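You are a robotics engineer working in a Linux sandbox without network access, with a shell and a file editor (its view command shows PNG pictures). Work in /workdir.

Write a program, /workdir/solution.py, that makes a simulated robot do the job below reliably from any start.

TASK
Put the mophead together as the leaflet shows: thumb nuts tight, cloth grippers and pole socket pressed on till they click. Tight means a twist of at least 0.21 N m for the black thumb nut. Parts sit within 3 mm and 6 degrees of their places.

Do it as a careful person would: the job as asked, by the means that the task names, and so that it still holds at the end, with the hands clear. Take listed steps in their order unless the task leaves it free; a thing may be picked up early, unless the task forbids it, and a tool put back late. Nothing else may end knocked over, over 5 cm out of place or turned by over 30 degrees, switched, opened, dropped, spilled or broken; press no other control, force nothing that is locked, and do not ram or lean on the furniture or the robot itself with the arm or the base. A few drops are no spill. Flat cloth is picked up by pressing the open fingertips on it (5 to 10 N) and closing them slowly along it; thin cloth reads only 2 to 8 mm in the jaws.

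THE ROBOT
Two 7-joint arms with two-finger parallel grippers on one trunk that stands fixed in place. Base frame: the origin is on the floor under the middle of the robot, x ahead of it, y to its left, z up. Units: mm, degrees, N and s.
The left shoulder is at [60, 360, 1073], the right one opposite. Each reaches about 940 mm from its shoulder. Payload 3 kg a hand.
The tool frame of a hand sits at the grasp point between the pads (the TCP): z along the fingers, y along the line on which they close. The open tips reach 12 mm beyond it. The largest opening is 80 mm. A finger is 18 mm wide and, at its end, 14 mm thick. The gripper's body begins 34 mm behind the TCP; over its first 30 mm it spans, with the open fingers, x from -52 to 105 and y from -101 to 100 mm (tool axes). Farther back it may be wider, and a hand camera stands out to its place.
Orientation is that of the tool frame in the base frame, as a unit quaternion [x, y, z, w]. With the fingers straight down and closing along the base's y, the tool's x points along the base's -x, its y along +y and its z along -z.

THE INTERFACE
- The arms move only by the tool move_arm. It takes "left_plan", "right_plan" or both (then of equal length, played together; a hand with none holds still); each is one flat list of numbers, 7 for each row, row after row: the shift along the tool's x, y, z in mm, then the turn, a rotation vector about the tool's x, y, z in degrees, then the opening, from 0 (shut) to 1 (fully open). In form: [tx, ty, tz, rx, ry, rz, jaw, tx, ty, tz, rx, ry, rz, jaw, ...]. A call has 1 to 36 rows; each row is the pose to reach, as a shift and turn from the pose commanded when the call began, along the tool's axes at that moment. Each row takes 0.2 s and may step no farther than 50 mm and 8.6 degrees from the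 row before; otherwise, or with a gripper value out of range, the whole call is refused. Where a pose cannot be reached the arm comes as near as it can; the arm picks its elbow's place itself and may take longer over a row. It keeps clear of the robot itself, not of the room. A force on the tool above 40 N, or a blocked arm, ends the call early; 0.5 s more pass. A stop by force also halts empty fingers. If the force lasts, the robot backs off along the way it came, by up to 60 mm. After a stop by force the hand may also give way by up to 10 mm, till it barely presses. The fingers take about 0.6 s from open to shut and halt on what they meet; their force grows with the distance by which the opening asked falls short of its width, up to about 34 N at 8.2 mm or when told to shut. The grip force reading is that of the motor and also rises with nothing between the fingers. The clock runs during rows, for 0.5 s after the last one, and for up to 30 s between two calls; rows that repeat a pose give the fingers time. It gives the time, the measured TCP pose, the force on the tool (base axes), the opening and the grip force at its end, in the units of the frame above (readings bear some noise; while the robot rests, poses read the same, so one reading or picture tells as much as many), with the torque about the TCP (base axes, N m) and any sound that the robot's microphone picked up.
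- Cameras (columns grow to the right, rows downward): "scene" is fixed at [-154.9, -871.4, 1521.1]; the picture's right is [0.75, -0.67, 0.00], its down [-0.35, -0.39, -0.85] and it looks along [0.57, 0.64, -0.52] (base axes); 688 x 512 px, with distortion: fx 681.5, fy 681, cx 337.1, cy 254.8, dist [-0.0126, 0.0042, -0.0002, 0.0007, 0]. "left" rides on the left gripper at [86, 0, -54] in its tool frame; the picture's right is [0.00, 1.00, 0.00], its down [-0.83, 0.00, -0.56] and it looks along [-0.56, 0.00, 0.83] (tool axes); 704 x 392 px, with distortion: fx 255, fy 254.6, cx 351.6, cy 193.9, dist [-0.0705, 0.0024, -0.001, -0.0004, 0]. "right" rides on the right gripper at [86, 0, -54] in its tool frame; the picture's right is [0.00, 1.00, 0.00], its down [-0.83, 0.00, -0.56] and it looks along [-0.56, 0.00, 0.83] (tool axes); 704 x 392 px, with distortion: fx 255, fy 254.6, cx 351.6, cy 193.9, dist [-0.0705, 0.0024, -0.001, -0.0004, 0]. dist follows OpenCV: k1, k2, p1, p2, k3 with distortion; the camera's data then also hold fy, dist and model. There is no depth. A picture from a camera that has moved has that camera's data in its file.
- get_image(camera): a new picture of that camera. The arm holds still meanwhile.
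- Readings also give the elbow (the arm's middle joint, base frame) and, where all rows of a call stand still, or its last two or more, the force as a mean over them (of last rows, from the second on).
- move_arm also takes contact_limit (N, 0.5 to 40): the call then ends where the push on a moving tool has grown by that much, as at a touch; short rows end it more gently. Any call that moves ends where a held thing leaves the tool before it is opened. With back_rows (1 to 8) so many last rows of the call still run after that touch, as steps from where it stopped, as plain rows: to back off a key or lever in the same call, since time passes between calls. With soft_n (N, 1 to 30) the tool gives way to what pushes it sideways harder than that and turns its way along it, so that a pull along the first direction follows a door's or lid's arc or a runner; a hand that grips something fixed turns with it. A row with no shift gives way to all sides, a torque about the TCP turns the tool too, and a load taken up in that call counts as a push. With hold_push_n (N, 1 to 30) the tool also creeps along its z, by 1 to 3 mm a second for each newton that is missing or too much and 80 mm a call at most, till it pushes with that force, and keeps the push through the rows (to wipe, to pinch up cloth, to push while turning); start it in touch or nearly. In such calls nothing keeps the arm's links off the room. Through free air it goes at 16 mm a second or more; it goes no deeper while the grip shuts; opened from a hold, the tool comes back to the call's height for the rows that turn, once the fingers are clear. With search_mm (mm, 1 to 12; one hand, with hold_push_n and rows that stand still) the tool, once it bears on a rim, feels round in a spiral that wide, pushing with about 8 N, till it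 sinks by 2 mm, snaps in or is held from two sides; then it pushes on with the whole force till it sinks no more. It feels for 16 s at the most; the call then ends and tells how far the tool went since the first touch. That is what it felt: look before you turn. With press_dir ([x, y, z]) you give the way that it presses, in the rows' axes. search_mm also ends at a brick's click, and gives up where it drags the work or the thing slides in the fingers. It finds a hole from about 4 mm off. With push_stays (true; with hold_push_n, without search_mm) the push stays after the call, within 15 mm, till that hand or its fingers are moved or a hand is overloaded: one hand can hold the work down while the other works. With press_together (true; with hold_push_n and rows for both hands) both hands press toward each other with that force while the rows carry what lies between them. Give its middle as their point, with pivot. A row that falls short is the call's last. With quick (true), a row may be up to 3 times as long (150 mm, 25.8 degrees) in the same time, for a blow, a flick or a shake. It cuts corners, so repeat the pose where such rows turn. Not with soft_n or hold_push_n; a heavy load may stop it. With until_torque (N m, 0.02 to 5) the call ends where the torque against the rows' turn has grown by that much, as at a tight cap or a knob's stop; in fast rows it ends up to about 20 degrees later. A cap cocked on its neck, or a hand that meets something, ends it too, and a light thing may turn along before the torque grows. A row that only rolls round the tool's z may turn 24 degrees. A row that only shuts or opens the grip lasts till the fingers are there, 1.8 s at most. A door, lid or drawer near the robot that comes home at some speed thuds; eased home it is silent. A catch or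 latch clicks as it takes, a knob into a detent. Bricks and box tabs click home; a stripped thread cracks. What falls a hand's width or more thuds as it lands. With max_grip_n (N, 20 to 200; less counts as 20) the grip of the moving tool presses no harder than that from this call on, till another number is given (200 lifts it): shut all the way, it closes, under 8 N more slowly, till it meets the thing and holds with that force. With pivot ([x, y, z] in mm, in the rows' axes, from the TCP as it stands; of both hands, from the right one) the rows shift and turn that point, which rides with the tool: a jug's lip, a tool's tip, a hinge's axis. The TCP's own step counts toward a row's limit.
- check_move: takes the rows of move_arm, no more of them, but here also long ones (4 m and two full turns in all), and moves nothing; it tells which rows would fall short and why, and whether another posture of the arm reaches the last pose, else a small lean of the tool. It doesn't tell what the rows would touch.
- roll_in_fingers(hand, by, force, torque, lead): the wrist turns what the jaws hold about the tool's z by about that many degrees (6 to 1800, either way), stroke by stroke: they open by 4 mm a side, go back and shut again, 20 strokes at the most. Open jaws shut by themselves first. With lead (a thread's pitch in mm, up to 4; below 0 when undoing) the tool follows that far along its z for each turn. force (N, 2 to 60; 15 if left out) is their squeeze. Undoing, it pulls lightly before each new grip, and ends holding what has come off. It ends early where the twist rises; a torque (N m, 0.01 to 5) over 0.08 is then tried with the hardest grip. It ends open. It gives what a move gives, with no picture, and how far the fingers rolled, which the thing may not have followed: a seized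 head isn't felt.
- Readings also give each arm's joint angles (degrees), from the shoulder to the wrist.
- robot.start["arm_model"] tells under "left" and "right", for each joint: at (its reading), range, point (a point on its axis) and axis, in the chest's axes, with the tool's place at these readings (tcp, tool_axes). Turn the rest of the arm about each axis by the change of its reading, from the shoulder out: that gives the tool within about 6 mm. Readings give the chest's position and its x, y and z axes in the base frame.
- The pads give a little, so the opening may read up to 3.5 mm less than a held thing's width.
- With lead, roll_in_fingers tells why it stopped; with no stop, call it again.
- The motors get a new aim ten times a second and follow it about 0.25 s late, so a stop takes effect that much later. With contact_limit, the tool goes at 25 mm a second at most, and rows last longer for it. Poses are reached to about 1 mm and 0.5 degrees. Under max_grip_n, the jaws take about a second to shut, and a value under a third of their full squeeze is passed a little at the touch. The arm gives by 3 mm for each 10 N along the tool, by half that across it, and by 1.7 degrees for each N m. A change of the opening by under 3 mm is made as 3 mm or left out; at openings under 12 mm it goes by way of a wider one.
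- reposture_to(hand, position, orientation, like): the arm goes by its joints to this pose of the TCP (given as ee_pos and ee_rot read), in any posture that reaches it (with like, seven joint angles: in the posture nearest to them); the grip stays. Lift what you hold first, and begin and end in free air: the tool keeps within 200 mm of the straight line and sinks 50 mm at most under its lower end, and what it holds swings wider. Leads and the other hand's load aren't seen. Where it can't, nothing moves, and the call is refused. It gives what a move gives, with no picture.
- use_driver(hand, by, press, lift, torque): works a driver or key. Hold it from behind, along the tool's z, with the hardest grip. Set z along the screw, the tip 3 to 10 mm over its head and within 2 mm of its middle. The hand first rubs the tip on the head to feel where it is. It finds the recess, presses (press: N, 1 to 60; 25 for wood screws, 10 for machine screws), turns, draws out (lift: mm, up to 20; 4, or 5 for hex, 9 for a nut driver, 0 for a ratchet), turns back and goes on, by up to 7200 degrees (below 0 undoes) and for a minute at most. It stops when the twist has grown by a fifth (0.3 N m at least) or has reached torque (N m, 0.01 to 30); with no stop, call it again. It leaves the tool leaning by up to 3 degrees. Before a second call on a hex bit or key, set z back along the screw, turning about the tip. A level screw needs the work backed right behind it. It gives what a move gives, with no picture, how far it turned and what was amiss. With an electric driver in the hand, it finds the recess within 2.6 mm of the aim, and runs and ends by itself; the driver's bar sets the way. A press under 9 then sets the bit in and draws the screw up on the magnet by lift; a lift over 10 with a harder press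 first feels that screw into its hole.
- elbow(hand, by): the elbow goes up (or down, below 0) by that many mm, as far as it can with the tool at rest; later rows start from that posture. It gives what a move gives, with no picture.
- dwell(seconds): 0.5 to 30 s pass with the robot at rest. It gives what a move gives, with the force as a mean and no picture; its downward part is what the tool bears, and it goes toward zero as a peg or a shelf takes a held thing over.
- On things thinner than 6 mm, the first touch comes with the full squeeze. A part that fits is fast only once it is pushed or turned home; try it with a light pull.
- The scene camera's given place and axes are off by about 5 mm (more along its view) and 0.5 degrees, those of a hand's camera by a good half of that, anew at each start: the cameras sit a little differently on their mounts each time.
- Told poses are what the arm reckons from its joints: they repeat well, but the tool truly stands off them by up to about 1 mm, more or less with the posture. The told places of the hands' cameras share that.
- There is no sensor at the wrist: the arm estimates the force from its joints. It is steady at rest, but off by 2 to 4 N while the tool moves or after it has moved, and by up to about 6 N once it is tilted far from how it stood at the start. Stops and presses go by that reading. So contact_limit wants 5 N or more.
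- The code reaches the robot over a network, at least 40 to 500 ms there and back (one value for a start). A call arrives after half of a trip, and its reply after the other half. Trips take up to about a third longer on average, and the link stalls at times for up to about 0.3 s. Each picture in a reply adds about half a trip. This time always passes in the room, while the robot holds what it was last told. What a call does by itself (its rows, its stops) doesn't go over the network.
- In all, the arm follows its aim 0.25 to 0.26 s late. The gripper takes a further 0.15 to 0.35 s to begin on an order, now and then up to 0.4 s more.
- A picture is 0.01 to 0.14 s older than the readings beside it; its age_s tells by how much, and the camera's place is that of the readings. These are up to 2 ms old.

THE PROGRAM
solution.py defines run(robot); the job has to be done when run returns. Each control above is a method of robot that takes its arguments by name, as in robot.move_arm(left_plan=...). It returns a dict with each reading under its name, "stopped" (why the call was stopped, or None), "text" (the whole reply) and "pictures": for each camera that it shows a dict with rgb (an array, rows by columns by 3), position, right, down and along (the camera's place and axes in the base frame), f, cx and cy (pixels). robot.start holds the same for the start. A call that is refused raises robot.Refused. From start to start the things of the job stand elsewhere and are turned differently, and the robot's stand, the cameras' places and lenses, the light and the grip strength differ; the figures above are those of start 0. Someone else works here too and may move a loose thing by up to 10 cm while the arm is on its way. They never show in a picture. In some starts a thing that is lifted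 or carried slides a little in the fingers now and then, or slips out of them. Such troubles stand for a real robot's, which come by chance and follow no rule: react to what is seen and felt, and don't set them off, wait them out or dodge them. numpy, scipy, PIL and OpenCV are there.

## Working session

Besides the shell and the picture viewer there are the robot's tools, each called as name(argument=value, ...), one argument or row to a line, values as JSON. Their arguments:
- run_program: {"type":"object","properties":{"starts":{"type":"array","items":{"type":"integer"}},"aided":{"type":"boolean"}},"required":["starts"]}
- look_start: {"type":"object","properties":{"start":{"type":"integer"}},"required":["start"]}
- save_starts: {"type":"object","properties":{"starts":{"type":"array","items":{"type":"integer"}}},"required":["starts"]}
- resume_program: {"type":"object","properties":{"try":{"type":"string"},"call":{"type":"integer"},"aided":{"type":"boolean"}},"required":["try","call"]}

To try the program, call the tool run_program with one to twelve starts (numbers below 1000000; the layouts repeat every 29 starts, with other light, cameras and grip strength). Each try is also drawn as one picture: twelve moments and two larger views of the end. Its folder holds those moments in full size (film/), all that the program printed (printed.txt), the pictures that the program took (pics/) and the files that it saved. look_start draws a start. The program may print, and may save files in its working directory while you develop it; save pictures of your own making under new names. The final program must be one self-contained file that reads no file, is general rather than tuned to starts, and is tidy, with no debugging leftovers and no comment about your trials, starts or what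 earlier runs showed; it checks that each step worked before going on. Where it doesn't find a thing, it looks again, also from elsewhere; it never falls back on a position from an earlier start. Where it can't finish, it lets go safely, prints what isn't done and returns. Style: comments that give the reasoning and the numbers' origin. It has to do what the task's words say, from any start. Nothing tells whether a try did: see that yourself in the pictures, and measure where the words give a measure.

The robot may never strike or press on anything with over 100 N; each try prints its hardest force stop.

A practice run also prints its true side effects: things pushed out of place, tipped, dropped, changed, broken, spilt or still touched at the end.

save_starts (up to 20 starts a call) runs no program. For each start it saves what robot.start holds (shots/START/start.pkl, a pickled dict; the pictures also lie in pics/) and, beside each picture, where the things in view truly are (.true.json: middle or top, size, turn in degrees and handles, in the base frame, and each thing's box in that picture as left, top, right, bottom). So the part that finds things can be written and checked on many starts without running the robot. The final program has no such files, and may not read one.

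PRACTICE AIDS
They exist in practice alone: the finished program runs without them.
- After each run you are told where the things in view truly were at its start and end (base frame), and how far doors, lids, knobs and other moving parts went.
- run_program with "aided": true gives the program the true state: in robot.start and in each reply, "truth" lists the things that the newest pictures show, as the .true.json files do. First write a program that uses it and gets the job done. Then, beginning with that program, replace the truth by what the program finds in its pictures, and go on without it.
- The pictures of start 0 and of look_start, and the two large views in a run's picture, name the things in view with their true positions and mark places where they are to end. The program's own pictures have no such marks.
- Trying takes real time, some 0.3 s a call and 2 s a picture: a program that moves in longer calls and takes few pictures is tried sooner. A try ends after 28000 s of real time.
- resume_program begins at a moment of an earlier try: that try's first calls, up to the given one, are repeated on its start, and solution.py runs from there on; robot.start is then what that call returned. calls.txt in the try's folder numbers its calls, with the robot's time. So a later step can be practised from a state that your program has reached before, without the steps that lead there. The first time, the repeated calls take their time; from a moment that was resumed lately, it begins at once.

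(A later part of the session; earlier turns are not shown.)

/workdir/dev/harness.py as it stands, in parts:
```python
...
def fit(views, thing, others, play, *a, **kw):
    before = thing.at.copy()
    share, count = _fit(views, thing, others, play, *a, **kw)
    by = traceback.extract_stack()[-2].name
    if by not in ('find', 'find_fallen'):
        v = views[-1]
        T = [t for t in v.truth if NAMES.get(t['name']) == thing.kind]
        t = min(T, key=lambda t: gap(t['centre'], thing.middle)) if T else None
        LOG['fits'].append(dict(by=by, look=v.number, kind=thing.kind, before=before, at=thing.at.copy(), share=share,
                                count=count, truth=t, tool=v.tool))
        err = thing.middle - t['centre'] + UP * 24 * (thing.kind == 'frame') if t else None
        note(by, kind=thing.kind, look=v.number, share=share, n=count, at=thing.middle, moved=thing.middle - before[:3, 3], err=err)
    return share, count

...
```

```bash
cd /workdir && grep -v "find_parts\|rests_so\|calibrate" runs/030_start1039/notes.txt | cut -c1-260 | head -70; echo; grep -v "find_parts\|rests_so\|calibrate" runs/031_start1043/notes.txt | cut -c1-260
```

```text
[44 t=482] tried kind=plate look=16 share=0.25 n=834 at=[448.1  88.3 752.1] moved=[-0.4 -3.2 -8.4] err=[0.1 0.3 0.1]
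[44 t=482] tried kind=plate look=16 share=0.25 n=836 at=[448.2  88.3 752.1] moved=[ 0.  0. -0.] err=[0.2 0.3 0.1]
[44 t=482] tried kind=plate look=16 share=0.26 n=794 at=[448.2  88.3 752.1] moved=[-0.4 -3.2 -8.4] err=[0.2 0.3 0.1]
[44 t=482] tried kind=plate look=16 share=0.26 n=793 at=[448.2  88.3 752.1] moved=[ 0.  0. -0.] err=[0.2 0.3 0.1]
[44 t=482] tried kind=plate look=16 share=0.26 n=837 at=[448.1  88.3 752.1] moved=[-0.4 -3.2 -8.4] err=[0.1 0.3 0.1]
[44 t=482] tried kind=plate look=16 share=0.26 n=821 at=[448.1  88.3 752.1] moved=[ 0. -0.  0.] err=[0.1 0.3 0.1]
[44 t=482] tried kind=plate look=16 share=0.36 n=897 at=[448.1  88.3 752.1] moved=[-0.4 -3.2 -8.4] err=[0.1 0.3 0.1]
[44 t=482] tried kind=plate look=16 share=0.35 n=896 at=[448.2  88.3 752.1] moved=[0. 0. 0.] err=[0.2 0.3 0.1]
[44 t=482] tried kind=plate look=16 share=0.40 n=849 at=[448.2  88.4 752.1] moved=[-0.3 -3.1 -8.4] err=[0.2 0.4 0.1]
[44 t=482] tried kind=plate look=16 share=0.67 n=867 at=[448.1  88.4 752.1] moved=[-0.1 -0.  -0. ] err=[0.1 0.4 0.1]
[44 t=482] tried kind=plate look=16 share=0.95 n=878 at=[448.1  88.4 752.1] moved=[-0.4 -3.2 -8.4] err=[0.1 0.4 0.1]
[44 t=482] tried kind=plate look=16 share=0.95 n=878 at=[448.1  88.4 752.1] moved=[-0.  0. -0.] err=[0.1 0.4 0.1]
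[44 t=482] tried kind=plate look=16 share=0.40 n=809 at=[448.1  88.3 752.1] moved=[-0.4 -3.2 -8.4] err=[0.1 0.3 0.1]
[44 t=482] tried kind=plate look=16 share=0.40 n=824 at=[448.2  88.3 752.1] moved=[ 0. -0.  0.] err=[0.2 0.3 0.1]
[44 t=482] tried kind=plate look=16 share=0.30 n=787 at=[448.1  88.4 752.1] moved=[-0.4 -3.1 -8.4] err=[0.1 0.4 0.1]
[44 t=482] tried kind=plate look=16 share=0.29 n=803 at=[448.1  88.4 752.1] moved=[ 0. -0.  0.] err=[0.1 0.4 0.1]
[44 t=482] tried kind=plate look=16 share=0.27 n=806 at=[448.1  88.3 752.1] moved=[-0.4 -3.2 -8.4] err=[0.1 0.3 0.1]
[44 t=482] tried kind=plate look=16 share=0.26 n=809 at=[448.1  88.3 752.1] moved=[ 0. -0.  0.] err=[0.1 0.3 0.1]
[44 t=482] FALLEN kind=plate looks=[14, 15, 16] spot=[448.5  91.5 760.5] score=0.95 at=[448.1  88.4 752.1] tilt=15.38 true=([448.0, 88.0, 752.0], 15)
[55 t=508] tried kind=ring look=18 share=0.00 n=244 at=[704.2 385.6 757.1] moved=[0. 0. 0.] err=[343.2 231.6  11.1]
[55 t=508] tried kind=ring look=18 share=0.00 n=244 at=[704.2 385.6 757.1] moved=[0. 0. 0.] err=[343.2 231.6  11.1]
[55 t=508] tried kind=ring look=18 share=0.00 n=172 at=[704.2 385.6 757.1] moved=[0. 0. 0.] err=[343.2 231.6  11.1]
[55 t=508] tried kind=ring look=18 share=0.00 n=172 at=[704.2 385.6 757.1] moved=[0. 0. 0.] err=[343.2 231.6  11.1]
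[55 t=508] tried kind=ring look=18 share=0.00 n=183 at=[704.2 385.6 757.1] moved=[0. 0. 0.] err=[343.2 231.6  11.1]
[55 t=508] tried kind=ring look=18 share=0.00 n=183 at=[704.2 385.6 757.1] moved=[0. 0. 0.] err=[343.2 231.6  11.1]
[55 t=508] tried kind=ring look=18 share=0.00 n=234 at=[704.2 385.6 757.1] moved=[0. 0. 0.] err=[343.2 231.6  11.1]
[55 t=508] tried kind=ring look=18 share=0.00 n=234 at=[704.2 385.6 757.1] moved=[0. 0. 0.] err=[343.2 231.6  11.1]
[55 t=508] tried kind=ring look=18 share=0.00 n=250 at=[704.2 385.6 757.1] moved=[0. 0. 0.] err=[343.2 231.6  11.1]
[55 t=508] tried kind=ring look=18 share=0.00 n=250 at=[704.2 385.6 757.1] moved=[0. 0. 0.] err=[343.2 231.6  11.1]
[55 t=508] tried kind=ring look=18 share=0.00 n=243 at=[704.2 385.6 757.1] moved=[0. 0. 0.] err=[343.2 231.6  11.1]
[55 t=508] tried kind=ring look=18 share=0.00 n=243 at=[704.2 385.6 757.1] moved=[0. 0. 0.] err=[343.2 231.6  11.1]
[55 t=508] tried kind=ring look=18 share=0.00 n=228 at=[704.2 385.6 757.1] moved=[0. 0. 0.] err=[343.2 231.6  11.1]
[55 t=508] tried kind=ring look=18 share=0.00 n=228 at=[704.2 385.6 757.1] moved=[0. 0. 0.] err=[343.2 231.6  11.1]
[55 t=508] tried kind=ring look=18 share=0.00 n=171 at=[704.2 385.6 757.1] moved=[0. 0. 0.] err=[343.2 231.6  11.1]
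[55 t=508] tried kind=ring look=18 share=0.00 n=171 at=[704.2 385.6 757.1] moved=[0. 0. 0.] err=[343.2 231.6  11.1]
[55 t=508] tried kind=ring look=18 share=0.00 n=182 at=[704.2 385.6 757.1] moved=[0. 0. 0.] err=[343.2 231.6  11.1]
[55 t=508] tried kind=ring look=18 share=0.00 n=182 at=[704.2 385.6 757.1] moved=[0. 0. 0.] err=[343.2 231.6  11.1]
[55 t=508] tried kind=ring look=18 share=0.00 n=235 at=[704.2 385.6 757.1] moved=[0. 0. 0.] err=[343.2 231.6  11.1]
[55 t=508] tried kind=ring look=18 share=0.00 n=235 at=[704.2 385.6 757.1] moved=[0. 0. 0.] err=[343.2 231.6  11.1]
[55 t=508] tried kind=ring look=18 share=0.00 n=250 at=[704.2 385.6 757.1] moved=[0. 0. 0.] err=[343.2 231.6  11.1]
[55 t=508] tried kind=ring look=18 share=0.00 n=250 at=[704.2 385.6 757.1] moved=[0. 0. 0.] err=[343.2 231.6  11.1]
[55 t=508] tried kind=ring look=18 share=0.00 n=244 at=[704.2 385.6 757.1] moved=[0. 0. 0.] err=[343.2 231.6  11.1]
[55 t=508] tried kind=ring look=18 share=0.00 n=244 at=[704.2 385.6 757.1] moved=[0. 0. 0.] err=[343.2 231.6  11.1]
[55 t=508] tried kind=ring look=18 share=0.00 n=226 at=[704.2 385.6 757.1] moved=[0. 0. 0.] err=[343.2 231.6  11.1]
[55 t=508] tried kind=ring look=18 share=0.00 n=226 at=[704.2 385.6 757.1] moved=[0. 0. 0.] err=[343.2 231.6  11.1]
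[55 t=508] tried kind=ring look=18 share=0.00 n=248 at=[704.2 385.6 757.1] moved=[0. 0. 0.] err=[343.2 231.6  11.1]
[55 t=508] tried kind=ring look=18 share=0.00 n=248 at=[704.2 385.6 757.1] moved=[0. 0. 0.] err=[343.2 231.6  11.1]
[55 t=508] tried kind=ring look=18 share=0.00 n=241 at=[704.2 385.6 757.1] moved=[0. 0. 0.] err=[343.2 231.6  11.1]
[55 t=508] tried kind=ring look=18 share=0.00 n=241 at=[704.2 385.6 757.1] moved=[0. 0. 0.] err=[343.2 231.6  11.1]
[55 t=508] tried kind=ring look=18 share=0.00 n=237 at=[704.2 385.6 757.1] moved=[0. 0. 0.] err=[343.2 231.6  11.1]
[55 t=508] tried kind=ring look=18 share=0.00 n=237 at=[704.2 385.6 757.1] moved=[0. 0. 0.] err=[343.2 231.6  11.1]
[55 t=508] tried kind=ring look=18 share=0.00 n=240 at=[704.2 385.6 757.1] moved=[0. 0. 0.] err=[343.2 231.6  11.1]
[55 t=508] tried kind=ring look=18 share=0.00 n=240 at=[704.2 385.6 757.1] moved=[0. 0. 0.] err=[343.2 231.6  11.1]
[55 t=508] tried kind=ring look=18 share=0.00 n=242 at=[704.2 385.6 757.1] moved=[0. 0. 0.] err=[343.2 231.6  11.1]
[55 t=508] tried kind=ring look=18 share=0.00 n=242 at=[704.2 385.6 757.1] moved=[0. 0. 0.] err=[343.2 231.6  11.1]
[55 t=508] tried kind=ring look=18 share=0.00 n=247 at=[704.2 385.6 757.1] moved=[0. 0. 0.] err=[343.2 231.6  11.1]
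[55 t=508] tried kind=ring look=18 share=0.00 n=247 at=[704.2 385.6 757.1] moved=[0. 0. 0.] err=[343.2 231.6  11.1]
[55 t=508] tried kind=ring look=18 share=0.00 n=242 at=[704.2 385.6 757.1] moved=[0. 0. 0.] err=[343.2 231.6  11.1]
[55 t=508] tried kind=ring look=18 share=0.00 n=242 at=[704.2 385.6 757.1] moved=[0. 0. 0.] err=[343.2 231.6  11.1]
[55 t=508] tried kind=ring look=18 share=0.00 n=244 at=[704.2 385.6 757.1] moved=[0. 0. 0.] err=[343.2 231.6  11.1]
[55 t=508] tried kind=ring look=18 share=0.00 n=244 at=[704.2 385.6 757.1] moved=[0. 0. 0.] err=[343.2 231.6  11.1]
[55 t=508] tried kind=ring look=18 share=0.00 n=249 at=[704.2 385.6 757.1] moved=[0. 0. 0.] err=[343.2 231.6  11.1]
[55 t=508] tried kind=ring look=18 share=0.00 n=249 at=[704.2 385.6 757.1] moved=[0. 0. 0.] err=[343.2 231.6  11.1]
[55 t=508] tried kind=ring look=18 share=0.00 n=251 at=[704.2 385.6 757.1] moved=[0. 0. 0.] err=[343.2 231.6  11.1]
[55 t=508] tried kind=ring look=18 share=0.00 n=251 at=[704.2 385.6 757.1] moved=[0. 0. 0.] err=[343.2 231.6  11.1]
[55 t=508] tried kind=ring look=18 share=0.00 n=246 at=[704.2 385.6 757.1] moved=[0. 0. 0.] err=[343.2 231.6  11.1]
[55 t=508] tried kind=ring look=18 share=0.00 n=246 at=[704.2 385.6 757.1] moved=[0. 0. 0.] err=[343.2 231.6  11.1]
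[55 t=508] tried kind=ring look=18 share=0.00 n=245 at=[704.2 385.6 757.1] moved=[0. 0. 0.] err=[343.2 231.6  11.1]
[55 t=508] tried kind=ring look=18 share=0.00 n=245 at=[704.2 385.6 757.1] moved=[0. 0. 0.] err=[343.2 231.6  11.1]
[55 t=508] tried kind=ring look=18 share=0.00 n=242 at=[704.2 385.6 757.1] moved=[0. 0. 0.] err=[343.2 231.6  11.1]

[43 t=374] tried kind=plate look=16 share=0.19 n=608 at=[405.7 -42.1 754.3] moved=[-1.8 -6.7 -7.1] err=[-1.3 -2.1  2.3]
[43 t=374] tried kind=plate look=16 share=0.21 n=597 at=[406.5 -41.8 753.3] moved=[ 0.8  0.3 -1. ] err=[-0.5 -1.8  1.3]
[43 t=374] tried kind=plate look=16 share=0.22 n=754 at=[407.8 -40.8 752. ] moved=[ 0.3 -5.4 -9.3] err=[ 0.8 -0.8  0. ]
[43 t=374] tried kind=plate look=16 share=0.22 n=756 at=[407.8 -40.8 752. ] moved=[ 0. -0. -0.] err=[ 0.8 -0.8  0. ]
[43 t=374] tried kind=plate look=16 share=0.18 n=720 at=[406.4 -41.3 752.6] moved=[-1.1 -5.9 -8.7] err=[-0.6 -1.3  0.6]
[43 t=374] tried kind=plate look=16 share=0.21 n=759 at=[407.7 -40.8 752.1] moved=[ 1.3  0.5 -0.5] err=[ 0.7 -0.8  0.1]
[43 t=374] tried kind=plate look=16 share=0.21 n=868 at=[406.9 -40.9 752.7] moved=[-0.5 -5.5 -8.6] err=[-0.1 -0.9  0.7]
[43 t=374] tried kind=plate look=16 share=0.28 n=834 at=[407.7 -40.7 751.9] moved=[ 0.7  0.2 -0.8] err=[ 0.7 -0.7 -0.1]
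[43 t=374] tried kind=plate look=16 share=0.31 n=846 at=[407.4 -40.3 751. ] moved=[ -0.1  -4.9 -10.3] err=[ 0.4 -0.3 -1. ]
[43 t=374] tried kind=plate look=16 share=0.64 n=887 at=[407.7 -40.8 752.2] moved=[ 0.3 -0.5  1.2] err=[ 0.7 -0.8  0.2]
[43 t=374] tried kind=plate look=16 share=0.38 n=905 at=[407.3 -40.8 752.3] moved=[-0.2 -5.5 -9. ] err=[ 0.3 -0.8  0.3]
[43 t=374] tried kind=plate look=16 share=0.64 n=886 at=[407.7 -40.8 752.2] moved=[ 0.4  0.1 -0.2] err=[ 0.7 -0.8  0.2]
[43 t=374] tried kind=plate look=16 share=0.22 n=804 at=[406.4 -41.1 753.3] moved=[-1.1 -5.7 -8. ] err=[-0.6 -1.1  1.3]
[43 t=374] tried kind=plate look=16 share=0.23 n=830 at=[407.  -41.  752.7] moved=[ 0.6  0.1 -0.6] err=[-0.  -1.   0.7]
[43 t=374] tried kind=plate look=16 share=0.18 n=674 at=[405.8 -41.  752.8] moved=[-1.6 -5.6 -8.5] err=[-1.2 -1.   0.8]
[43 t=374] tried kind=plate look=16 share=0.22 n=724 at=[407.6 -40.7 752.2] moved=[ 1.8  0.4 -0.6] err=[ 0.6 -0.7  0.2]
[43 t=374] tried kind=plate look=16 share=0.21 n=547 at=[403.4 -40.  751.3] moved=[ -4.1  -4.6 -10. ] err=[-3.6  0.  -0.7]
[43 t=374] tried kind=plate look=16 share=0.22 n=529 at=[403.3 -39.9 751.2] moved=[-0.1  0.  -0.1] err=[-3.7  0.1 -0.8]
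[43 t=374] tried kind=plate look=16 share=0.15 n=681 at=[406.1 -39.1 753.2] moved=[-1.3 -3.7 -8.2] err=[-0.9  0.9  1.2]
[43 t=374] tried kind=plate look=16 share=0.14 n=689 at=[406.  -39.1 753.4] moved=[-0.1 -0.   0.2] err=[-1.   0.9  1.4]
[43 t=374] tried kind=plate look=16 share=0.13 n=754 at=[406.  -39.6 753.3] moved=[-1.5 -4.2 -8. ] err=[-1.   0.4  1.3]
[43 t=374] tried kind=plate look=16 share=0.21 n=699 at=[407.7 -40.8 752. ] moved=[ 1.7 -1.2 -1.3] err=[ 0.7 -0.8  0. ]
[43 t=374] tried kind=plate look=16 share=0.16 n=707 at=[403.5 -39.7 752.3] moved=[-4.  -4.3 -9.1] err=[-3.5  0.3  0.3]
[43 t=374] tried kind=plate look=16 share=0.17 n=755 at=[403.3 -40.  751. ] moved=[-0.2 -0.4 -1.3] err=[-3.7 -0.  -1. ]
[43 t=374] tried kind=plate look=16 share=0.16 n=811 at=[403.2 -39.5 752.6] moved=[-4.2 -4.2 -8.7] err=[-3.8  0.5  0.6]
[43 t=374] tried kind=plate look=16 share=0.16 n=816 at=[403.3 -39.5 752.5] moved=[ 0.1  0.  -0.1] err=[-3.7  0.5  0.5]
[43 t=374] tried kind=plate look=16 share=0.19 n=676 at=[405.2 -39.7 749.9] moved=[ -2.3  -4.3 -11.4] err=[-1.8  0.3 -2.1]
[43 t=374] tried kind=plate look=16 share=0.60 n=879 at=[407.1 -40.4 751.2] moved=[ 1.9 -0.8  1.3] err=[ 0.1 -0.4 -0.8]
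[43 t=374] tried kind=plate look=16 share=0.20 n=764 at=[401.9 -41.2 752.3] moved=[-5.6 -5.9 -9.1] err=[-5.1 -1.2  0.3]
[43 t=374] tried kind=plate look=16 share=0.25 n=825 at=[401.2 -40.9 752.6] moved=[-0.6  0.3  0.3] err=[-5.8 -0.9  0.6]
[43 t=374] tried kind=plate look=16 share=0.16 n=689 at=[403.6 -41.3 749.8] moved=[ -3.8  -5.9 -11.5] err=[-3.4 -1.3 -2.2]
[43 t=374] tried kind=plate look=16 share=0.23 n=665 at=[404.4 -40.7 749.9] moved=[0.8 0.6 0.1] err=[-2.6 -0.7 -2.1]
[43 t=374] tried kind=plate look=16 share=0.11 n=718 at=[404.4 -43.5 756.7] moved=[-3.  -8.1 -4.7] err=[-2.6 -3.5  4.7]
[43 t=374] tried kind=plate look=16 share=0.13 n=725 at=[405.2 -43.1 754.2] moved=[ 0.7  0.4 -2.5] err=[-1.8 -3.1  2.2]
[43 t=374] tried kind=plate look=16 share=0.13 n=662 at=[404.5 -42.5 755.4] moved=[-2.9 -7.1 -6. ] err=[-2.5 -2.5  3.4]
[43 t=374] tried kind=plate look=16 share=0.15 n=637 at=[404.7 -41.2 754.6] moved=[ 0.2  1.3 -0.8] err=[-2.3 -1.2  2.6]
[43 t=374] tried kind=plate look=16 share=0.21 n=592 at=[407.  -41.5 752.8] moved=[-0.5 -6.1 -8.5] err=[ 0.  -1.5  0.8]
[43 t=374] tried kind=plate look=16 share=0.22 n=697 at=[407.7 -40.9 752.1] moved=[ 0.7  0.6 -0.7] err=[ 0.7 -0.9  0.1]
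[43 t=374] tried kind=plate look=16 share=0.22 n=702 at=[407.6 -40.9 751.7] moved=[ 0.1 -5.5 -9.6] err=[ 0.6 -0.9 -0.3]
[43 t=374] tried kind=plate look=16 share=0.21 n=743 at=[407.7 -40.9 752.1] moved=[ 0.1 -0.   0.4] err=[ 0.7 -0.9  0.1]
[43 t=374] tried kind=plate look=16 share=0.17 n=578 at=[404.2 -40.4 752.1] moved=[-3.3 -5.  -9.3] err=[-2.8 -0.4  0.1]
[43 t=374] tried kind=plate look=16 share=0.21 n=576 at=[403.2 -40.9 750. ] moved=[-1.  -0.6 -2.1] err=[-3.8 -0.9 -2. ]
[43 t=374] tried kind=plate look=16 share=0.27 n=831 at=[407.7 -40.7 752. ] moved=[ 0.3 -5.3 -9.4] err=[ 0.7 -0.7 -0. ]
[43 t=374] tried kind=plate look=16 share=0.28 n=832 at=[407.7 -40.7 751.9] moved=[ 0.  0. -0.] err=[ 0.7 -0.7 -0.1]
[43 t=374] tried kind=plate look=16 share=0.50 n=875 at=[406.6 -40.3 750.6] moved=[ -0.9  -4.9 -10.8] err=[-0.4 -0.3 -1.4]
[43 t=374] tried kind=plate look=16 share=0.65 n=884 at=[407.7 -40.8 752.2] moved=[ 1.1 -0.5  1.6] err=[ 0.7 -0.8  0.2]
[43 t=374] tried kind=plate look=16 share=0.38 n=892 at=[407.7 -40.6 751.8] moved=[ 0.2 -5.3 -9.5] err=[ 0.7 -0.6 -0.2]
[43 t=374] tried kind=plate look=16 share=0.65 n=885 at=[407.7 -40.8 752.2] moved=[ 0.  -0.1  0.4] err=[ 0.7 -0.8  0.2]
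[43 t=374] tried kind=plate look=16 share=0.26 n=827 at=[407.7 -40.6 752. ] moved=[ 0.2 -5.2 -9.3] err=[ 0.7 -0.6  0. ]
[43 t=374] tried kind=plate look=16 share=0.29 n=826 at=[407.7 -40.7 752. ] moved=[-0.  -0.1  0. ] err=[ 0.7 -0.7  0. ]
[43 t=374] tried kind=plate look=16 share=0.21 n=723 at=[407.8 -40.7 752. ] moved=[ 0.3 -5.4 -9.3] err=[ 0.8 -0.7  0. ]
[43 t=374] tried kind=plate look=16 share=0.21 n=724 at=[407.8 -40.7 752. ] moved=[-0. -0.  0.] err=[ 0.8 -0.7  0. ]
[43 t=374] tried kind=plate look=16 share=0.21 n=665 at=[405.9 -39.9 749.2] moved=[ -1.6  -4.5 -12.1] err=[-1.1  0.1 -2.8]
[43 t=374] tried kind=plate look=16 share=0.22 n=684 at=[407.8 -40.7 752. ] moved=[ 1.9 -0.9  2.8] err=[ 0.8 -0.7  0. ]
[43 t=374] tried kind=plate look=16 share=0.14 n=729 at=[405.1 -39.4 754.4] moved=[-2.3 -4.  -7. ] err=[-1.9  0.6  2.4]
[43 t=374] tried kind=plate look=16 share=0.14 n=761 at=[404.9 -39.8 756.1] moved=[-0.2 -0.4  1.7] err=[-2.1  0.2  4.1]
[43 t=374] tried kind=plate look=16 share=0.15 n=654 at=[406.8 -37.6 750.8] moved=[ -0.7  -2.2 -10.5] err=[-0.2  2.4 -1.2]
[43 t=374] tried kind=plate look=16 share=0.12 n=679 at=[406.6 -37.7 750.3] moved=[-0.2 -0.1 -0.5] err=[-0.4  2.3 -1.7]
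< truncated lines 130-216 >
...d=[  1.   -6.3 -18.2] err=[-0.2  0.3 -1.5]
[79 t=479] tried kind=plate look=26 share=0.28 n=642 at=[382.9  71.3 742.4] moved=[ 0.   0.  -0.1] err=[-0.1  0.3 -1.6]
[79 t=479] tried kind=plate look=26 share=0.30 n=582 at=[382.7  71.4 742.5] moved=[  0.9  -6.2 -18.1] err=[-0.3  0.4 -1.5]
[79 t=479] tried kind=plate look=26 share=0.29 n=584 at=[382.8  71.4 742.5] moved=[ 0.1  0.  -0.1] err=[-0.2  0.4 -1.5]
[79 t=479] tried kind=plate look=26 share=0.31 n=568 at=[383.1  71.5 742.3] moved=[  1.3  -6.1 -18.4] err=[ 0.1  0.5 -1.7]
[79 t=479] tried kind=plate look=26 share=0.30 n=566 at=[382.8  71.4 742.4] moved=[-0.3 -0.1  0.1] err=[-0.2  0.4 -1.6]
[79 t=479] tried kind=plate look=26 share=0.27 n=644 at=[382.7  71.4 742.5] moved=[  0.9  -6.2 -18.2] err=[-0.3  0.4 -1.5]
[79 t=479] tried kind=plate look=26 share=0.28 n=637 at=[382.8  71.4 742.4] moved=[ 0.1 -0.  -0.1] err=[-0.2  0.4 -1.6]
[79 t=479] tried kind=plate look=26 share=0.25 n=679 at=[382.4  71.4 742.7] moved=[  0.5  -6.3 -18. ] err=[-0.6  0.4 -1.3]
[79 t=479] tried kind=plate look=26 share=0.26 n=727 at=[382.8  71.3 742.4] moved=[ 0.4 -0.  -0.3] err=[-0.2  0.3 -1.6]
[79 t=479] tried kind=plate look=26 share=0.30 n=818 at=[382.4  71.4 742.8] moved=[  0.5  -6.2 -17.9] err=[-0.6  0.4 -1.2]
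[79 t=479] tried kind=plate look=26 share=0.30 n=777 at=[382.5  71.4 742.7] moved=[ 0.2 -0.  -0. ] err=[-0.5  0.4 -1.3]
[79 t=479] tried kind=plate look=26 share=0.62 n=801 at=[382.   71.5 743. ] moved=[  0.2  -6.1 -17.7] err=[-1.   0.5 -1. ]
[79 t=479] tried kind=plate look=26 share=0.65 n=802 at=[382.4  71.4 742.9] moved=[ 0.4 -0.1 -0.1] err=[-0.6  0.4 -1.1]
[79 t=479] tried kind=plate look=26 share=0.61 n=779 at=[381.9  71.5 743.3] moved=[  0.1  -6.1 -17.3] err=[-1.1  0.5 -0.7]
[79 t=479] tried kind=plate look=26 share=0.64 n=803 at=[382.4  71.4 742.9] moved=[ 0.5 -0.2 -0.5] err=[-0.6  0.4 -1.1]
[79 t=479] tried kind=plate look=26 share=0.17 n=737 at=[380.1  72.6 747.3] moved=[ -1.7  -5.1 -13.3] err=[-2.9  1.6  3.3]
[79 t=479] tried kind=plate look=26 share=0.31 n=792 at=[382.   71.4 743. ] moved=[ 1.8 -1.2 -4.4] err=[-1.   0.4 -1. ]
[79 t=479] tried kind=plate look=26 share=0.26 n=606 at=[382.5  71.3 742.7] moved=[  0.7  -6.3 -18. ] err=[-0.5  0.3 -1.3]
[79 t=479] tried kind=plate look=26 share=0.27 n=626 at=[382.9  71.4 742.4] moved=[ 0.3  0.1 -0.3] err=[-0.1  0.4 -1.6]
[79 t=479] tried kind=plate look=26 share=0.29 n=579 at=[382.5  71.3 742.7] moved=[  0.7  -6.3 -18. ] err=[-0.5  0.3 -1.3]
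[79 t=479] tried kind=plate look=26 share=0.29 n=580 at=[382.8  71.4 742.5] moved=[ 0.2  0.1 -0.2] err=[-0.2  0.4 -1.5]
[79 t=479] tried kind=plate look=26 share=0.24 n=633 at=[382.8  71.1 743.3] moved=[  0.9  -6.5 -17.4] err=[-0.2  0.1 -0.7]
[79 t=479] tried kind=plate look=26 share=0.29 n=567 at=[382.7  71.3 742.5] moved=[-0.   0.3 -0.8] err=[-0.3  0.3 -1.5]
[79 t=479] tried kind=plate look=26 share=0.26 n=608 at=[382.3  71.2 743.1] moved=[  0.5  -6.4 -17.6] err=[-0.7  0.2 -0.9]
[79 t=479] tried kind=plate look=26 share=0.28 n=608 at=[382.7  71.3 742.6] moved=[ 0.3  0.1 -0.5] err=[-0.3  0.3 -1.4]
[79 t=479] tried kind=plate look=26 share=0.15 n=676 at=[382.1  72.4 746.8] moved=[  0.3  -5.2 -13.8] err=[-0.9  1.4  2.8]
[79 t=479] tried kind=plate look=26 share=0.18 n=671 at=[382.   72.6 745.8] moved=[-0.2  0.2 -1. ] err=[-1.   1.6  1.8]
[79 t=479] tried kind=plate look=26 share=0.16 n=806 at=[382.8  72.6 746.3] moved=[  1.   -5.  -14.4] err=[-0.2  1.6  2.3]
[79 t=479] tried kind=plate look=26 share=0.32 n=750 at=[382.8  71.3 742.6] moved=[ 0.  -1.3 -3.6] err=[-0.2  0.3 -1.4]
[79 t=479] tried kind=plate look=26 share=0.62 n=780 at=[381.9  71.5 743.3] moved=[  0.1  -6.1 -17.3] err=[-1.1  0.5 -0.7]
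[79 t=479] tried kind=plate look=26 share=0.65 n=802 at=[382.5  71.3 742.9] moved=[ 0.5 -0.2 -0.5] err=[-0.5  0.3 -1.1]
[79 t=479] tried kind=plate look=26 share=0.51 n=780 at=[383.   71.4 742.6] moved=[  1.2  -6.2 -18.1] err=[-0.   0.4 -1.4]
[79 t=479] tried kind=plate look=26 share=0.65 n=802 at=[382.5  71.3 742.9] moved=[-0.5 -0.   0.3] err=[-0.5  0.3 -1.1]
[79 t=479] tried kind=plate look=26 share=0.33 n=721 at=[383.2  71.5 742.3] moved=[  1.4  -6.1 -18.3] err=[ 0.2  0.5 -1.7]
[79 t=479] tried kind=plate look=26 share=0.35 n=722 at=[382.8  71.4 742.5] moved=[-0.4 -0.1  0.2] err=[-0.2  0.4 -1.5]
[79 t=479] tried kind=plate look=26 share=0.28 n=684 at=[383.3  71.6 742.3] moved=[  1.5  -6.  -18.4] err=[ 0.3  0.6 -1.7]
[79 t=479] tried kind=plate look=26 share=0.29 n=658 at=[382.9  71.4 742.4] moved=[-0.4 -0.2  0.1] err=[-0.1  0.4 -1.6]
[79 t=479] tried kind=plate look=26 share=0.30 n=564 at=[382.9  71.4 742.4] moved=[  1.   -6.2 -18.2] err=[-0.1  0.4 -1.6]
[79 t=479] tried kind=plate look=26 share=0.30 n=564 at=[382.8  71.4 742.4] moved=[-0.1 -0.1 -0. ] err=[-0.2  0.4 -1.6]
[79 t=479] tried kind=plate look=26 share=0.18 n=782 at=[384.4  75.1 740.2] moved=[  2.6  -2.6 -20.4] err=[ 1.4  4.1 -3.8]
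[79 t=479] tried kind=plate look=26 share=0.17 n=725 at=[384.8  73.  740.5] moved=[ 0.3 -2.1  0.3] err=[ 1.8  2.  -3.5]
[79 t=479] tried kind=plate look=26 share=0.19 n=794 at=[382.   78.1 736.8] moved=[  0.2   0.5 -23.9] err=[-1.   7.1 -7.2]
[79 t=479] tried kind=plate look=26 share=0.19 n=744 at=[382.3  78.5 736.8] moved=[ 0.4  0.4 -0.1] err=[-0.7  7.5 -7.2]
[79 t=479] tried kind=plate look=26 share=0.15 n=865 at=[382.2  73.9 739.3] moved=[  0.4  -3.7 -21.3] err=[-0.8  2.9 -4.7]
[79 t=479] tried kind=plate look=26 share=0.24 n=730 at=[383.1  71.8 741.9] moved=[ 0.9 -2.2  2.5] err=[ 0.1  0.8 -2.1]
[79 t=479] tried kind=plate look=26 share=0.14 n=877 at=[382.9  74.5 747.5] moved=[  1.   -3.2 -13.2] err=[-0.1  3.5  3.5]
[79 t=479] tried kind=plate look=26 share=0.17 n=868 at=[383.   72.9 745.7] moved=[ 0.2 -1.6 -1.8] err=[0.  1.9 1.7]
[79 t=479] tried kind=plate look=26 share=0.20 n=918 at=[382.8  71.3 749.3] moved=[  1.   -6.4 -11.4] err=[-0.2  0.3  5.3]
[79 t=479] tried kind=plate look=26 share=0.51 n=802 at=[382.2  71.3 743.3] moved=[-0.6  0.1 -6. ] err=[-0.8  0.3 -0.7]
[79 t=479] tried kind=plate look=26 share=0.17 n=870 at=[383.5  73.7 761.9] moved=[ 1.7 -3.9  1.2] err=[ 0.5  2.7 17.9]
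[79 t=479] tried kind=plate look=26 share=0.19 n=856 at=[382.8  73.6 762.3] moved=[-0.7 -0.1  0.4] err=[-0.2  2.6 18.3]
[79 t=479] tried kind=plate look=26 share=0.09 n=904 at=[380.5  84.2 761.3] moved=[-1.4  6.5  0.7] err=[-2.5 13.2 17.3]
[79 t=479] tried kind=plate look=26 share=0.09 n=908 at=[379.7  84.5 761.5] moved=[-0.7  0.3  0.1] err=[-3.3 13.5 17.5]
[79 t=479] tried kind=plate look=26 share=0.07 n=918 at=[380.3  87.6 766.5] moved=[-1.5 10.   5.8] err=[-2.7 16.6 22.5]
[79 t=479] tried kind=plate look=26 share=0.08 n=937 at=[380.5  88.2 766.8] moved=[0.2 0.6 0.4] err=[-2.5 17.2 22.8]
[79 t=479] tried kind=plate look=26 share=0.11 n=782 at=[381.5  81.8 759. ] moved=[-0.3  4.2 -1.7] err=[-1.5 10.8 15. ]
[79 t=479] tried kind=plate look=26 share=0.11 n=822 at=[381.6  82.7 759.6] moved=[0.1 0.8 0.6] err=[-1.4 11.7 15.6]
[79 t=479] tried kind=plate look=26 share=0.07 n=817 at=[381.9  79.1 763.3] moved=[0.  1.5 2.6] err=[-1.1  8.1 19.3]
[79 t=479] tried kind=plate look=26 share=0.07 n=811 at=[381.9  79.  763.2] moved=[ 0.  -0.1 -0.1] err=[-1.1  8.  19.2]
[79 t=479] tried kind=plate look=26 share=0.12 n=833 at=[382.5  71.  747.8] moved=[  0.7  -6.7 -12.9] err=[-0.5 -0.   3.8]
[79 t=479] tried kind=plate look=26 share=0.12 n=818 at=[382.8  71.3 746. ] moved=[ 0.2  0.3 -1.8] err=[-0.2  0.3  2. ]
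[79 t=479] tried kind=plate look=26 share=0.12 n=930 at=[382.1  70.5 747.8] moved=[  0.2  -7.1 -12.9] err=[-0.9 -0.5  3.8]
[79 t=479] tried kind=plate look=26 share=0.14 n=924 at=[382.8  70.8 746.9] moved=[ 0.7  0.3 -0.8] err=[-0.2 -0.2  2.9]
[79 t=479] tried kind=plate look=26 share=0.17 n=897 at=[381.   70.3 750.9] moved=[-0.9 -7.3 -9.8] err=[-2.  -0.7  6.9]
[79 t=479] tried kind=plate look=26 share=0.17 n=909 at=[381.3  70.4 749.7] moved=[ 0.3  0.1 -1.2] err=[-1.7 -0.6  5.7]
[79 t=479] tried kind=plate look=26 share=0.16 n=917 at=[378.3  70.8 751.1] moved=[-3.5 -6.9 -9.6] err=[-4.7 -0.2  7.1]
[79 t=479] tried kind=plate look=26 share=0.20 n=894 at=[379.5  71.3 748.7] moved=[ 1.2  0.5 -2.4] err=[-3.5  0.3  4.7]
[79 t=479] tried kind=plate look=26 share=0.18 n=886 at=[381.8  71.8 747.6] moved=[ -0.   -5.8 -13.1] err=[-1.2  0.8  3.6]
[79 t=479] tried kind=plate look=26 share=0.19 n=878 at=[382.5  71.8 746.6] moved=[ 0.7  0.  -1. ] err=[-0.5  0.8  2.6]
[79 t=479] tried kind=plate look=26 share=0.17 n=894 at=[383.9  72.2 745.2] moved=[  2.   -5.4 -15.5] err=[0.9 1.2 1.2]
[79 t=479] tried kind=plate look=26 share=0.20 n=870 at=[383.7  71.7 742.6] moved=[-0.1 -0.5 -2.6] err=[ 0.7  0.7 -1.4]
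[79 t=479] tried kind=plate look=26 share=0.22 n=763 at=[384.2  72.2 741.7] moved=[  2.4  -5.4 -19. ] err=[ 1.2  1.2 -2.3]
[79 t=479] tried kind=plate look=26 share=0.29 n=663 at=[383.3  71.6 742.3] moved=[-0.9 -0.6  0.6] err=[ 0.3  0.6 -1.7]
[79 t=479] tried kind=plate look=26 share=0.21 n=705 at=[384.   73.2 740.3] moved=[  2.2  -4.4 -20.4] err=[ 1.   2.2 -3.7]
[79 t=479] tried kind=plate look=26 share=0.30 n=568 at=[383.3  71.6 742.2] moved=[-0.8 -1.6  1.9] err=[ 0.3  0.6 -1.8]
[79 t=479] tried kind=plate look=26 share=0.23 n=548 at=[384.1  68.4 756.2] moved=[ 2.2 -9.2 -4.5] err=[ 1.1 -2.6 12.2]
[79 t=479] tried kind=plate look=26 share=0.24 n=548 at=[384.1  68.4 756.2] moved=[-0.  0. -0.] err=[ 1.1 -2.6 12.2]
[79 t=479] tried kind=plate look=26 share=0.17 n=476 at=[382.6  69.1 754.3] moved=[ 0.8 -8.5 -6.3] err=[-0.4 -1.9 10.3]
[79 t=479] tried kind=plate look=26 share=0.18 n=496 at=[382.7  69.5 753.2] moved=[ 0.1  0.4 -1.1] err=[-0.3 -1.5  9.2]
[79 t=479] tried kind=plate look=26 share=0.11 n=622 at=[379.8  64.9 763.2] moved=[ -2.  -12.7   2.5] err=[-3.2 -6.1 19.2]
[79 t=479] tried kind=plate look=26 share=0.12 n=616 at=[379.8  64.9 763.2] moved=[-0.  -0.1  0. ] err=[-3.2 -6.1 19.2]
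[79 t=479] tried kind=plate look=26 share=0.13 n=650 at=[379.5  60.2 763.2] moved=[ -2.3 -17.5   2.5] err=[ -3.5 -10.8  19.2]
[79 t=479] tried kind=plate look=26 share=0.14 n=663 at=[379.2  60.  763.3] moved=[-0.4 -0.2  0.1] err=[ -3.8 -11.   19.3]
[79 t=479] tried kind=plate look=26 share=0.21 n=531 at=[373.2  70.1 763.7] moved=[-8.6 -7.5  3. ] err=[-9.8 -0.9 19.7]
[79 t=479] tried kind=plate look=26 share=0.22 n=531 at=[372.9  70.  763.9] moved=[-0.3 -0.   0.2] err=[-10.1  -1.   19.9]
[79 t=479] tried kind=plate look=26 share=0.17 n=528 at=[371.9  73.3 766.5] moved=[-9.9 -4.3  5.8] err=[-11.1   2.3  22.5]
[79 t=479] tried kind=plate look=26 share=0.32 n=519 at=[371.7  73.4 767.3] moved=[-0.2  0.1  0.8] err=[-11.3   2.4  23.3]
[79 t=479] tried kind=plate look=26 share=0.14 n=484 at=[377.6  81.4 767.2] moved=[-4.2  3.8  6.6] err=[-5.4 10.4 23.2]
[79 t=479] tried kind=plate look=26 share=0.12 n=752 at=[377.7  82.2 768.3] moved=[0.1 0.8 1. ] err=[-5.3 11.2 24.3]
[79 t=479] tried kind=plate look=26 share=0.10 n=562 at=[379.3  79.3 765.2] moved=[-2.5  1.7  4.5] err=[-3.7  8.3 21.2]
[79 t=479] tried kind=plate look=26 share=0.10 n=558 at=[379.4  79.4 765.2] moved=[0.1 0.1 0.1] err=[-3.6  8.4 21.2]
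[79 t=479] tried kind=plate look=26 share=0.17 n=471 at=[380.9  74.7 754.8] moved=[-1.  -2.9 -5.9] err=[-2.1  3.7 10.8]
[79 t=479] tried kind=plate look=26 share=0.17 n=465 at=[380.5  74.3 753.5] moved=[-0.3 -0.4 -1.3] err=[-2.5  3.3  9.5]
[79 t=479] tried kind=plate look=26 share=0.18 n=535 at=[382.2  74.8 756. ] moved=[ 0.3 -2.8 -4.7] err=[-0.8  3.8 12. ]
[79 t=479] tried kind=plate look=26 share=0.19 n=509 at=[382.2  74.9 756.2] moved=[-0.   0.1  0.2] err=[-0.8  3.9 12.2]
[79 t=479] tried kind=plate look=26 share=0.13 n=552 at=[382.7  75.1 754.6] moved=[ 0.9 -2.5 -6.1] err=[-0.3  4.1 10.6]
[79 t=479] tried kind=plate look=26 share=0.18 n=526 at=[382.1  74.4 754.7] moved=[-0.6 -0.7  0. ] err=[-0.9  3.4 10.7]
[79 t=479] tried kind=plate look=26 share=0.05 n=571 at=[382.   70.5 757.3] moved=[ 0.2 -7.2 -3.4] err=[-1.  -0.5 13.3]
[79 t=479] tried kind=plate look=26 share=0.07 n=570 at=[382.1  70.2 756. ] moved=[ 0.1 -0.3 -1.2] err=[-0.9 -0.8 12. ]
[79 t=479] tried kind=plate look=26 share=0.14 n=545 at=[382.   69.8 752. ] moved=[ 0.1 -7.8 -8.7] err=[-1.  -1.2  8. ]
[79 t=479] tried kind=plate look=26 share=0.22 n=522 at=[380.6  70.2 752.4] moved=[-1.4  0.4  0.4] err=[-2.4 -0.8  8.4]
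[79 t=479] tried kind=plate look=26 share=0.29 n=871 at=[386.7  72.3 742.1] moved=[  4.8  -5.3 -18.6] err=[ 3.7  1.3 -1.9]
[79 t=479] tried kind=plate look=26 share=0.29 n=874 at=[386.6  72.3 742.2] moved=[-0.1 -0.   0.1] err=[ 3.6  1.3 -1.8]
[79 t=479] tried kind=plate look=26 share=0.17 n=847 at=[385.7  72.1 744.1] moved=[  3.9  -5.5 -16.6] err=[2.7 1.1 0.1]
[79 t=479] tried kind=plate look=26 share=0.18 n=858 at=[385.7  71.8 744. ] moved=[-0.  -0.3 -0.1] err=[2.7 0.8 0. ]
[79 t=479] tried kind=plate look=26 share=0.10 n=523 at=[379.4  72.8 756.6] moved=[-2.4 -4.8 -4.1] err=[-3.6  1.8 12.6]
[79 t=479] tried kind=plate look=26 share=0.12 n=570 at=[378.8  73.9 756.3] moved=[-0.6  1.1 -0.3] err=[-4.2  2.9 12.3]
[79 t=479] tried kind=plate look=26 share=0.09 n=570 at=[385.   68.  758.5] moved=[ 3.2 -9.6 -2.1] err=[ 2.  -3.  14.5]
[79 t=479] tried kind=plate look=26 share=0.11 n=755 at=[384.6  66.4 760.4] moved=[-0.4 -1.6  1.9] err=[ 1.6 -4.6 16.4]
[79 t=479] tried kind=plate look=26 share=0.13 n=495 at=[381.9  68.2 755.3] moved=[ 0.1 -9.4 -5.4] err=[-1.1 -2.8 11.3]
[79 t=479] tried kind=plate look=26 share=0.12 n=490 at=[382.2  68.  755.5] moved=[ 0.3 -0.2  0.2] err=[-0.8 -3.  11.5]
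[79 t=479] FALLEN kind=plate looks=[24, 25, 26] spot=[381.8  77.6 760.7] score=0.65 at=[382.5  71.3 744. ] tilt=0.00 true=([383.0, 71.0, 744.0], 180)
[80 t=479] PLAN kind=plate tilt=0.00 hand=left grasp=[381.2 121.3 754.8 -88.6   0. ] width=42 next=[475.8  11.9 783.8 -89.6   0. ] clearance=15.25
[82 t=497] locate kind=plate look=27 share=0.98 n=240 at=[382.7  71.9 744. ] moved=[0.2 0.6 0. ] err=[-0.3  0.9  0. ]
[92 t=509] follow_frame kind=frame look=28 share=0.92 n=489 at=[474.8 -37.6 740. ] moved=[-1.4  0.5  0. ] err=[-0.2  0.4  0. ]
[92 t=509] follow_load kind=plate look=28 share=0.94 n=230 at=[477.9 -38.4 845.7] moved=[1.  0.3 0. ] err=[-0.1  1.6 -0.3]
[95 t=511] follow_frame kind=frame look=29 share=0.81 n=482 at=[474.8 -37.4 740. ] moved=[-0.1  0.2  0. ] err=[-0.2  0.6  0. ]
[95 t=511] follow_load kind=plate look=29 share=0.94 n=235 at=[475.2 -37.4 819.8] moved=[-0. -0.  0.] err=[ 0.2  1.6 -0.2]
[96 t=514] touch by=['mount', 'put', 'lower'] hand=left z=790.76 force=[0.3, -0.3, 1.0] stopped=True w=41.50 went=[]
[97 t=519] touch by=['mount', 'put', 'bear_down'] hand=left z=772.89 force=[-0.5, 1.1, 7.6] stopped=False w=41.50 went=[]
[102 t=524] follow_frame kind=frame look=30 share=0.82 n=870 at=[475.3 -38.3 740. ] moved=[ 0.6 -0.8  0. ] err=[ 0.3 -0.3  0. ]
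[102 t=524] inspect kind=plate look=30 share=0.92 n=274 at=[476.  -38.2 773.5] moved=[0.7 0.1 0.5] err=[0.  0.8 0.5]
[104 t=529] PRINT text=('left', [])
```

```bash
cd /workdir && sed -i "s/if by not in ('find', 'find_fallen'):/if by not in ('find', 'find_fallen', 'tried', 'rests_so'):/" dev/harness.py && cat > dev/n.sh <<'E'
#!/bin/bash
# key lines of a run's notes: n.sh RUN [from] [to] [extra pattern]
d=$(ls -d /workdir/runs/*$1 | tail -1)
grep -E "\] (DROP|DRAG|FALLEN|PRINT|CRASH|stopped${4:+|$4})" $d/notes.txt | awk -v a=${2:-0} -v b=${3:-99999} '{n=substr($1,2)+0; if(n>=a&&n<=b)print}' | sed -E 's/ t=[0-9]+//; s/kind=//; s/  +/ /g; s/\.0\b//g; s/text=\(.Looking again: //' | cut -c1-190
E
chmod +x dev/n.sh; dev/n.sh 030_start1039 0 290 "PLAN|touch|locate"
```

```text
[44] FALLEN plate looks=[14, 15, 16] spot=[448.5 91.5 760.5] score=0.95 at=[448.1 88.4 752.1] tilt=15.38 true=([448, 88, 752], 15)
[55] FALLEN ring looks=[17, 18] spot=[704.2 385.6 757.1] score=0.00 at=[704.2 385.6 757.1] tilt=75.00 true=([361, 154, 746], 0)
[55] FALLEN ring looks=[17, 18] spot=[684.4 389. 785. ] score=0.06 at=[690. 392.1 777.9] tilt=90.00 true=([361, 154, 746], 0)
[66] FALLEN ring looks=[19, 20, 21] spot=[706. 393.9 763.2] score=0.00 at=[706. 393.9 763.2] tilt=75.00 true=([361, 154, 746], 0)
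[66] FALLEN ring looks=[19, 20, 21] spot=[693.9 382.9 788. ] score=0.04 at=[690.5 370.7 794.2] tilt=90.00 true=([361, 154, 746], 0)
[75] FALLEN ring looks=[22, 23, 24] spot=[712.8 394.7 760. ] score=0.00 at=[712.8 394.7 760. ] tilt=75.00 true=([361, 154, 746], 0)
[75] FALLEN ring looks=[22, 23, 24] spot=[703.3 410.4 783.9] score=0.01 at=[693.4 406.7 791.8] tilt=90.00 true=([361, 154, 746], 0)
[85] FALLEN ring looks=[25, 26] spot=[715.5 393.7 757.9] score=0.00 at=[715.5 393.7 757.9] tilt=75.00 true=([361, 154, 746], 0)
[85] FALLEN ring looks=[25, 26] spot=[711.3 407. 785. ] score=0.05 at=[703.6 397.5 795.5] tilt=67.93 true=([361, 154, 746], 0)
[99] FALLEN ring looks=[27, 28, 29] spot=[710. 390.6 757.6] score=0.00 at=[710. 390.6 757.6] tilt=75.00 true=([361, 154, 746], 0)
[99] FALLEN ring looks=[27, 28, 29] spot=[715.4 393.6 786.2] score=0.03 at=[718.1 392.8 789.5] tilt=90.00 true=([361, 154, 746], 0)
[100] DRAG plate at=[448.1 88.4 752.1] tilt=15.38 stance=[448.1 88.4 770.7 -7.7 0. ] shift=[-29.7 4. 0. ]
[104] locate plate look=30 share=0.98 n=308 at=[447.9 88.1 752.1] moved=[-0.1 -0.3 0. ] err=[-0.1 0.1 0.1]
[106] touch by=['make_room', 'drag', 'lower'] hand=left z=771.10 force=[-0.3, -0.5, 0.1] stopped=True w=0.00 went=[]
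[133] FALLEN plate looks=[37, 38, 39] spot=[425.5 102. 758.2] score=0.94 at=[424.3 91.3 744. ] tilt=0.00 true=([424, 91, 744], 0)
[146] FALLEN ring looks=[40, 41, 42] spot=[713.9 394.6 761.6] score=0.06 at=[723.6 395.2 769.5] tilt=45.86 true=([361, 154, 746], 0)
[146] FALLEN ring looks=[40, 41, 42] spot=[723.8 372.9 751. ] score=0.00 at=[723.8 372.9 751. ] tilt=0.00 true=([361, 154, 746], 0)
[158] FALLEN ring looks=[43, 44, 45] spot=[712.2 396.6 759.9] score=0.00 at=[712.2 396.6 759.9] tilt=90.00 true=([361, 154, 746], 0)
[158] FALLEN ring looks=[43, 44, 45] spot=[708. 371. 754.8] score=0.00 at=[708. 371. 754.8] tilt=75.00 true=([361, 154, 746], 0)
[168] FALLEN ring looks=[46, 47, 48] spot=[708.9 402.3 762.3] score=0.00 at=[708.9 402.3 762.3] tilt=75.00 true=([361, 154, 746], 0)
[168] FALLEN ring looks=[46, 47, 48] spot=[704.3 401.9 788.1] score=0.03 at=[703.6 389.4 798.5] tilt=90.00 true=([361, 154, 746], 0)
[181] FALLEN ring looks=[49, 50] spot=[709.3 385.4 760.2] score=0.00 at=[709.3 385.4 760.2] tilt=75.00 true=([361, 154, 746], 0)
[181] FALLEN ring looks=[49, 50] spot=[706.1 410.9 749.6] score=0.00 at=[706.1 410.9 749.6] tilt=25.00 true=([361, 154, 746], 0)
[192] FALLEN ring looks=[51, 52] spot=[715.5 393.8 757.4] score=0.00 at=[715.5 393.8 757.4] tilt=75.00 true=([361, 154, 746], 0)
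[192] FALLEN ring looks=[51, 52] spot=[712.2 420.5 763.6] score=0.00 at=[712.2 420.5 763.6] tilt=90.00 true=([361, 154, 746], 0)
[193] PLAN plate tilt=0.00 hand=left grasp=[424.4 90. 756.8 -87.4 -15. ] width=42 next=[532. 141.2 785.8 -97.7 -15. ] clearance=3.23
[195] locate plate look=53 share=0.97 n=298 at=[424.6 91.2 744. ] moved=[ 0.3 -0. 0. ] err=[0.6 0.2 0. ]
[196] PRINT the hand met something on its way down to the plate.',)
[222] FALLEN plate looks=[60, 61, 62] spot=[423.6 98.5 759.7] score=0.95 at=[424.2 91.2 744. ] tilt=0.00 true=([424, 91, 744], 0)
[234] FALLEN ring looks=[63, 64, 65] spot=[710.4 389.1 756.5] score=0.00 at=[710.4 389.1 754.8] tilt=90.00 true=([361, 154, 746], 0)
[234] FALLEN ring looks=[63, 64, 65] spot=[777.7 338.2 756.1] score=0.00 at=[777.7 338.2 756.1] tilt=0.00 true=([361, 154, 746], 0)
[243] FALLEN ring looks=[66, 67, 68] spot=[707.1 396.2 761.9] score=0.00 at=[707.1 396.2 761.9] tilt=75.00 true=([361, 154, 746], 0)
[243] FALLEN ring looks=[66, 67, 68] spot=[696.1 406.8 786.4] score=0.03 at=[690.9 400.4 792.7] tilt=70.88 true=([361, 154, 746], 0)
[253] FALLEN ring looks=[69, 70] spot=[707.8 390.1 756.6] score=0.00 at=[707.8 390.1 754.8] tilt=90.00 true=([361, 154, 746], 0)
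[253] FALLEN ring looks=[69, 70] spot=[729. 393.5 786.2] score=0.23 at=[732.3 386.6 787.2] tilt=43.86 true=([361, 154, 746], 0)
[263] FALLEN ring looks=[71, 72] spot=[713.5 393. 756.6] score=0.00 at=[713.5 393. 756.6] tilt=75.00 true=([361, 154, 746], 0)
[263] FALLEN ring looks=[71, 72] spot=[696.4 406.4 781.9] score=0.04 at=[693.3 408.4 784.1] tilt=79.44 true=([361, 154, 746], 0)
[276] FALLEN ring looks=[73, 74, 75] spot=[702.6 393. 764.6] score=0.00 at=[702.6 393. 764.6] tilt=90.00 true=([361, 154, 746], 0)
[276] FALLEN ring looks=[73, 74, 75] spot=[687.5 386.1 789. ] score=0.06 at=[674.6 386.5 769.4] tilt=90.00 true=([361, 154, 746], 0)
[278] PLAN plate tilt=0.00 hand=right grasp=[424.2 89.9 756.8 92.5 15. ] width=42 next=[531.5 141.1 785.8 82.3 15. ] clearance=3.25
[280] locate plate look=76 share=0.96 n=311 at=[424.5 90.9 744. ] moved=[ 0.3 -0.3 0. ] err=[ 0.5 -0.1 0. ]
[282] PRINT the hand met something on its way down to the plate.',)
```

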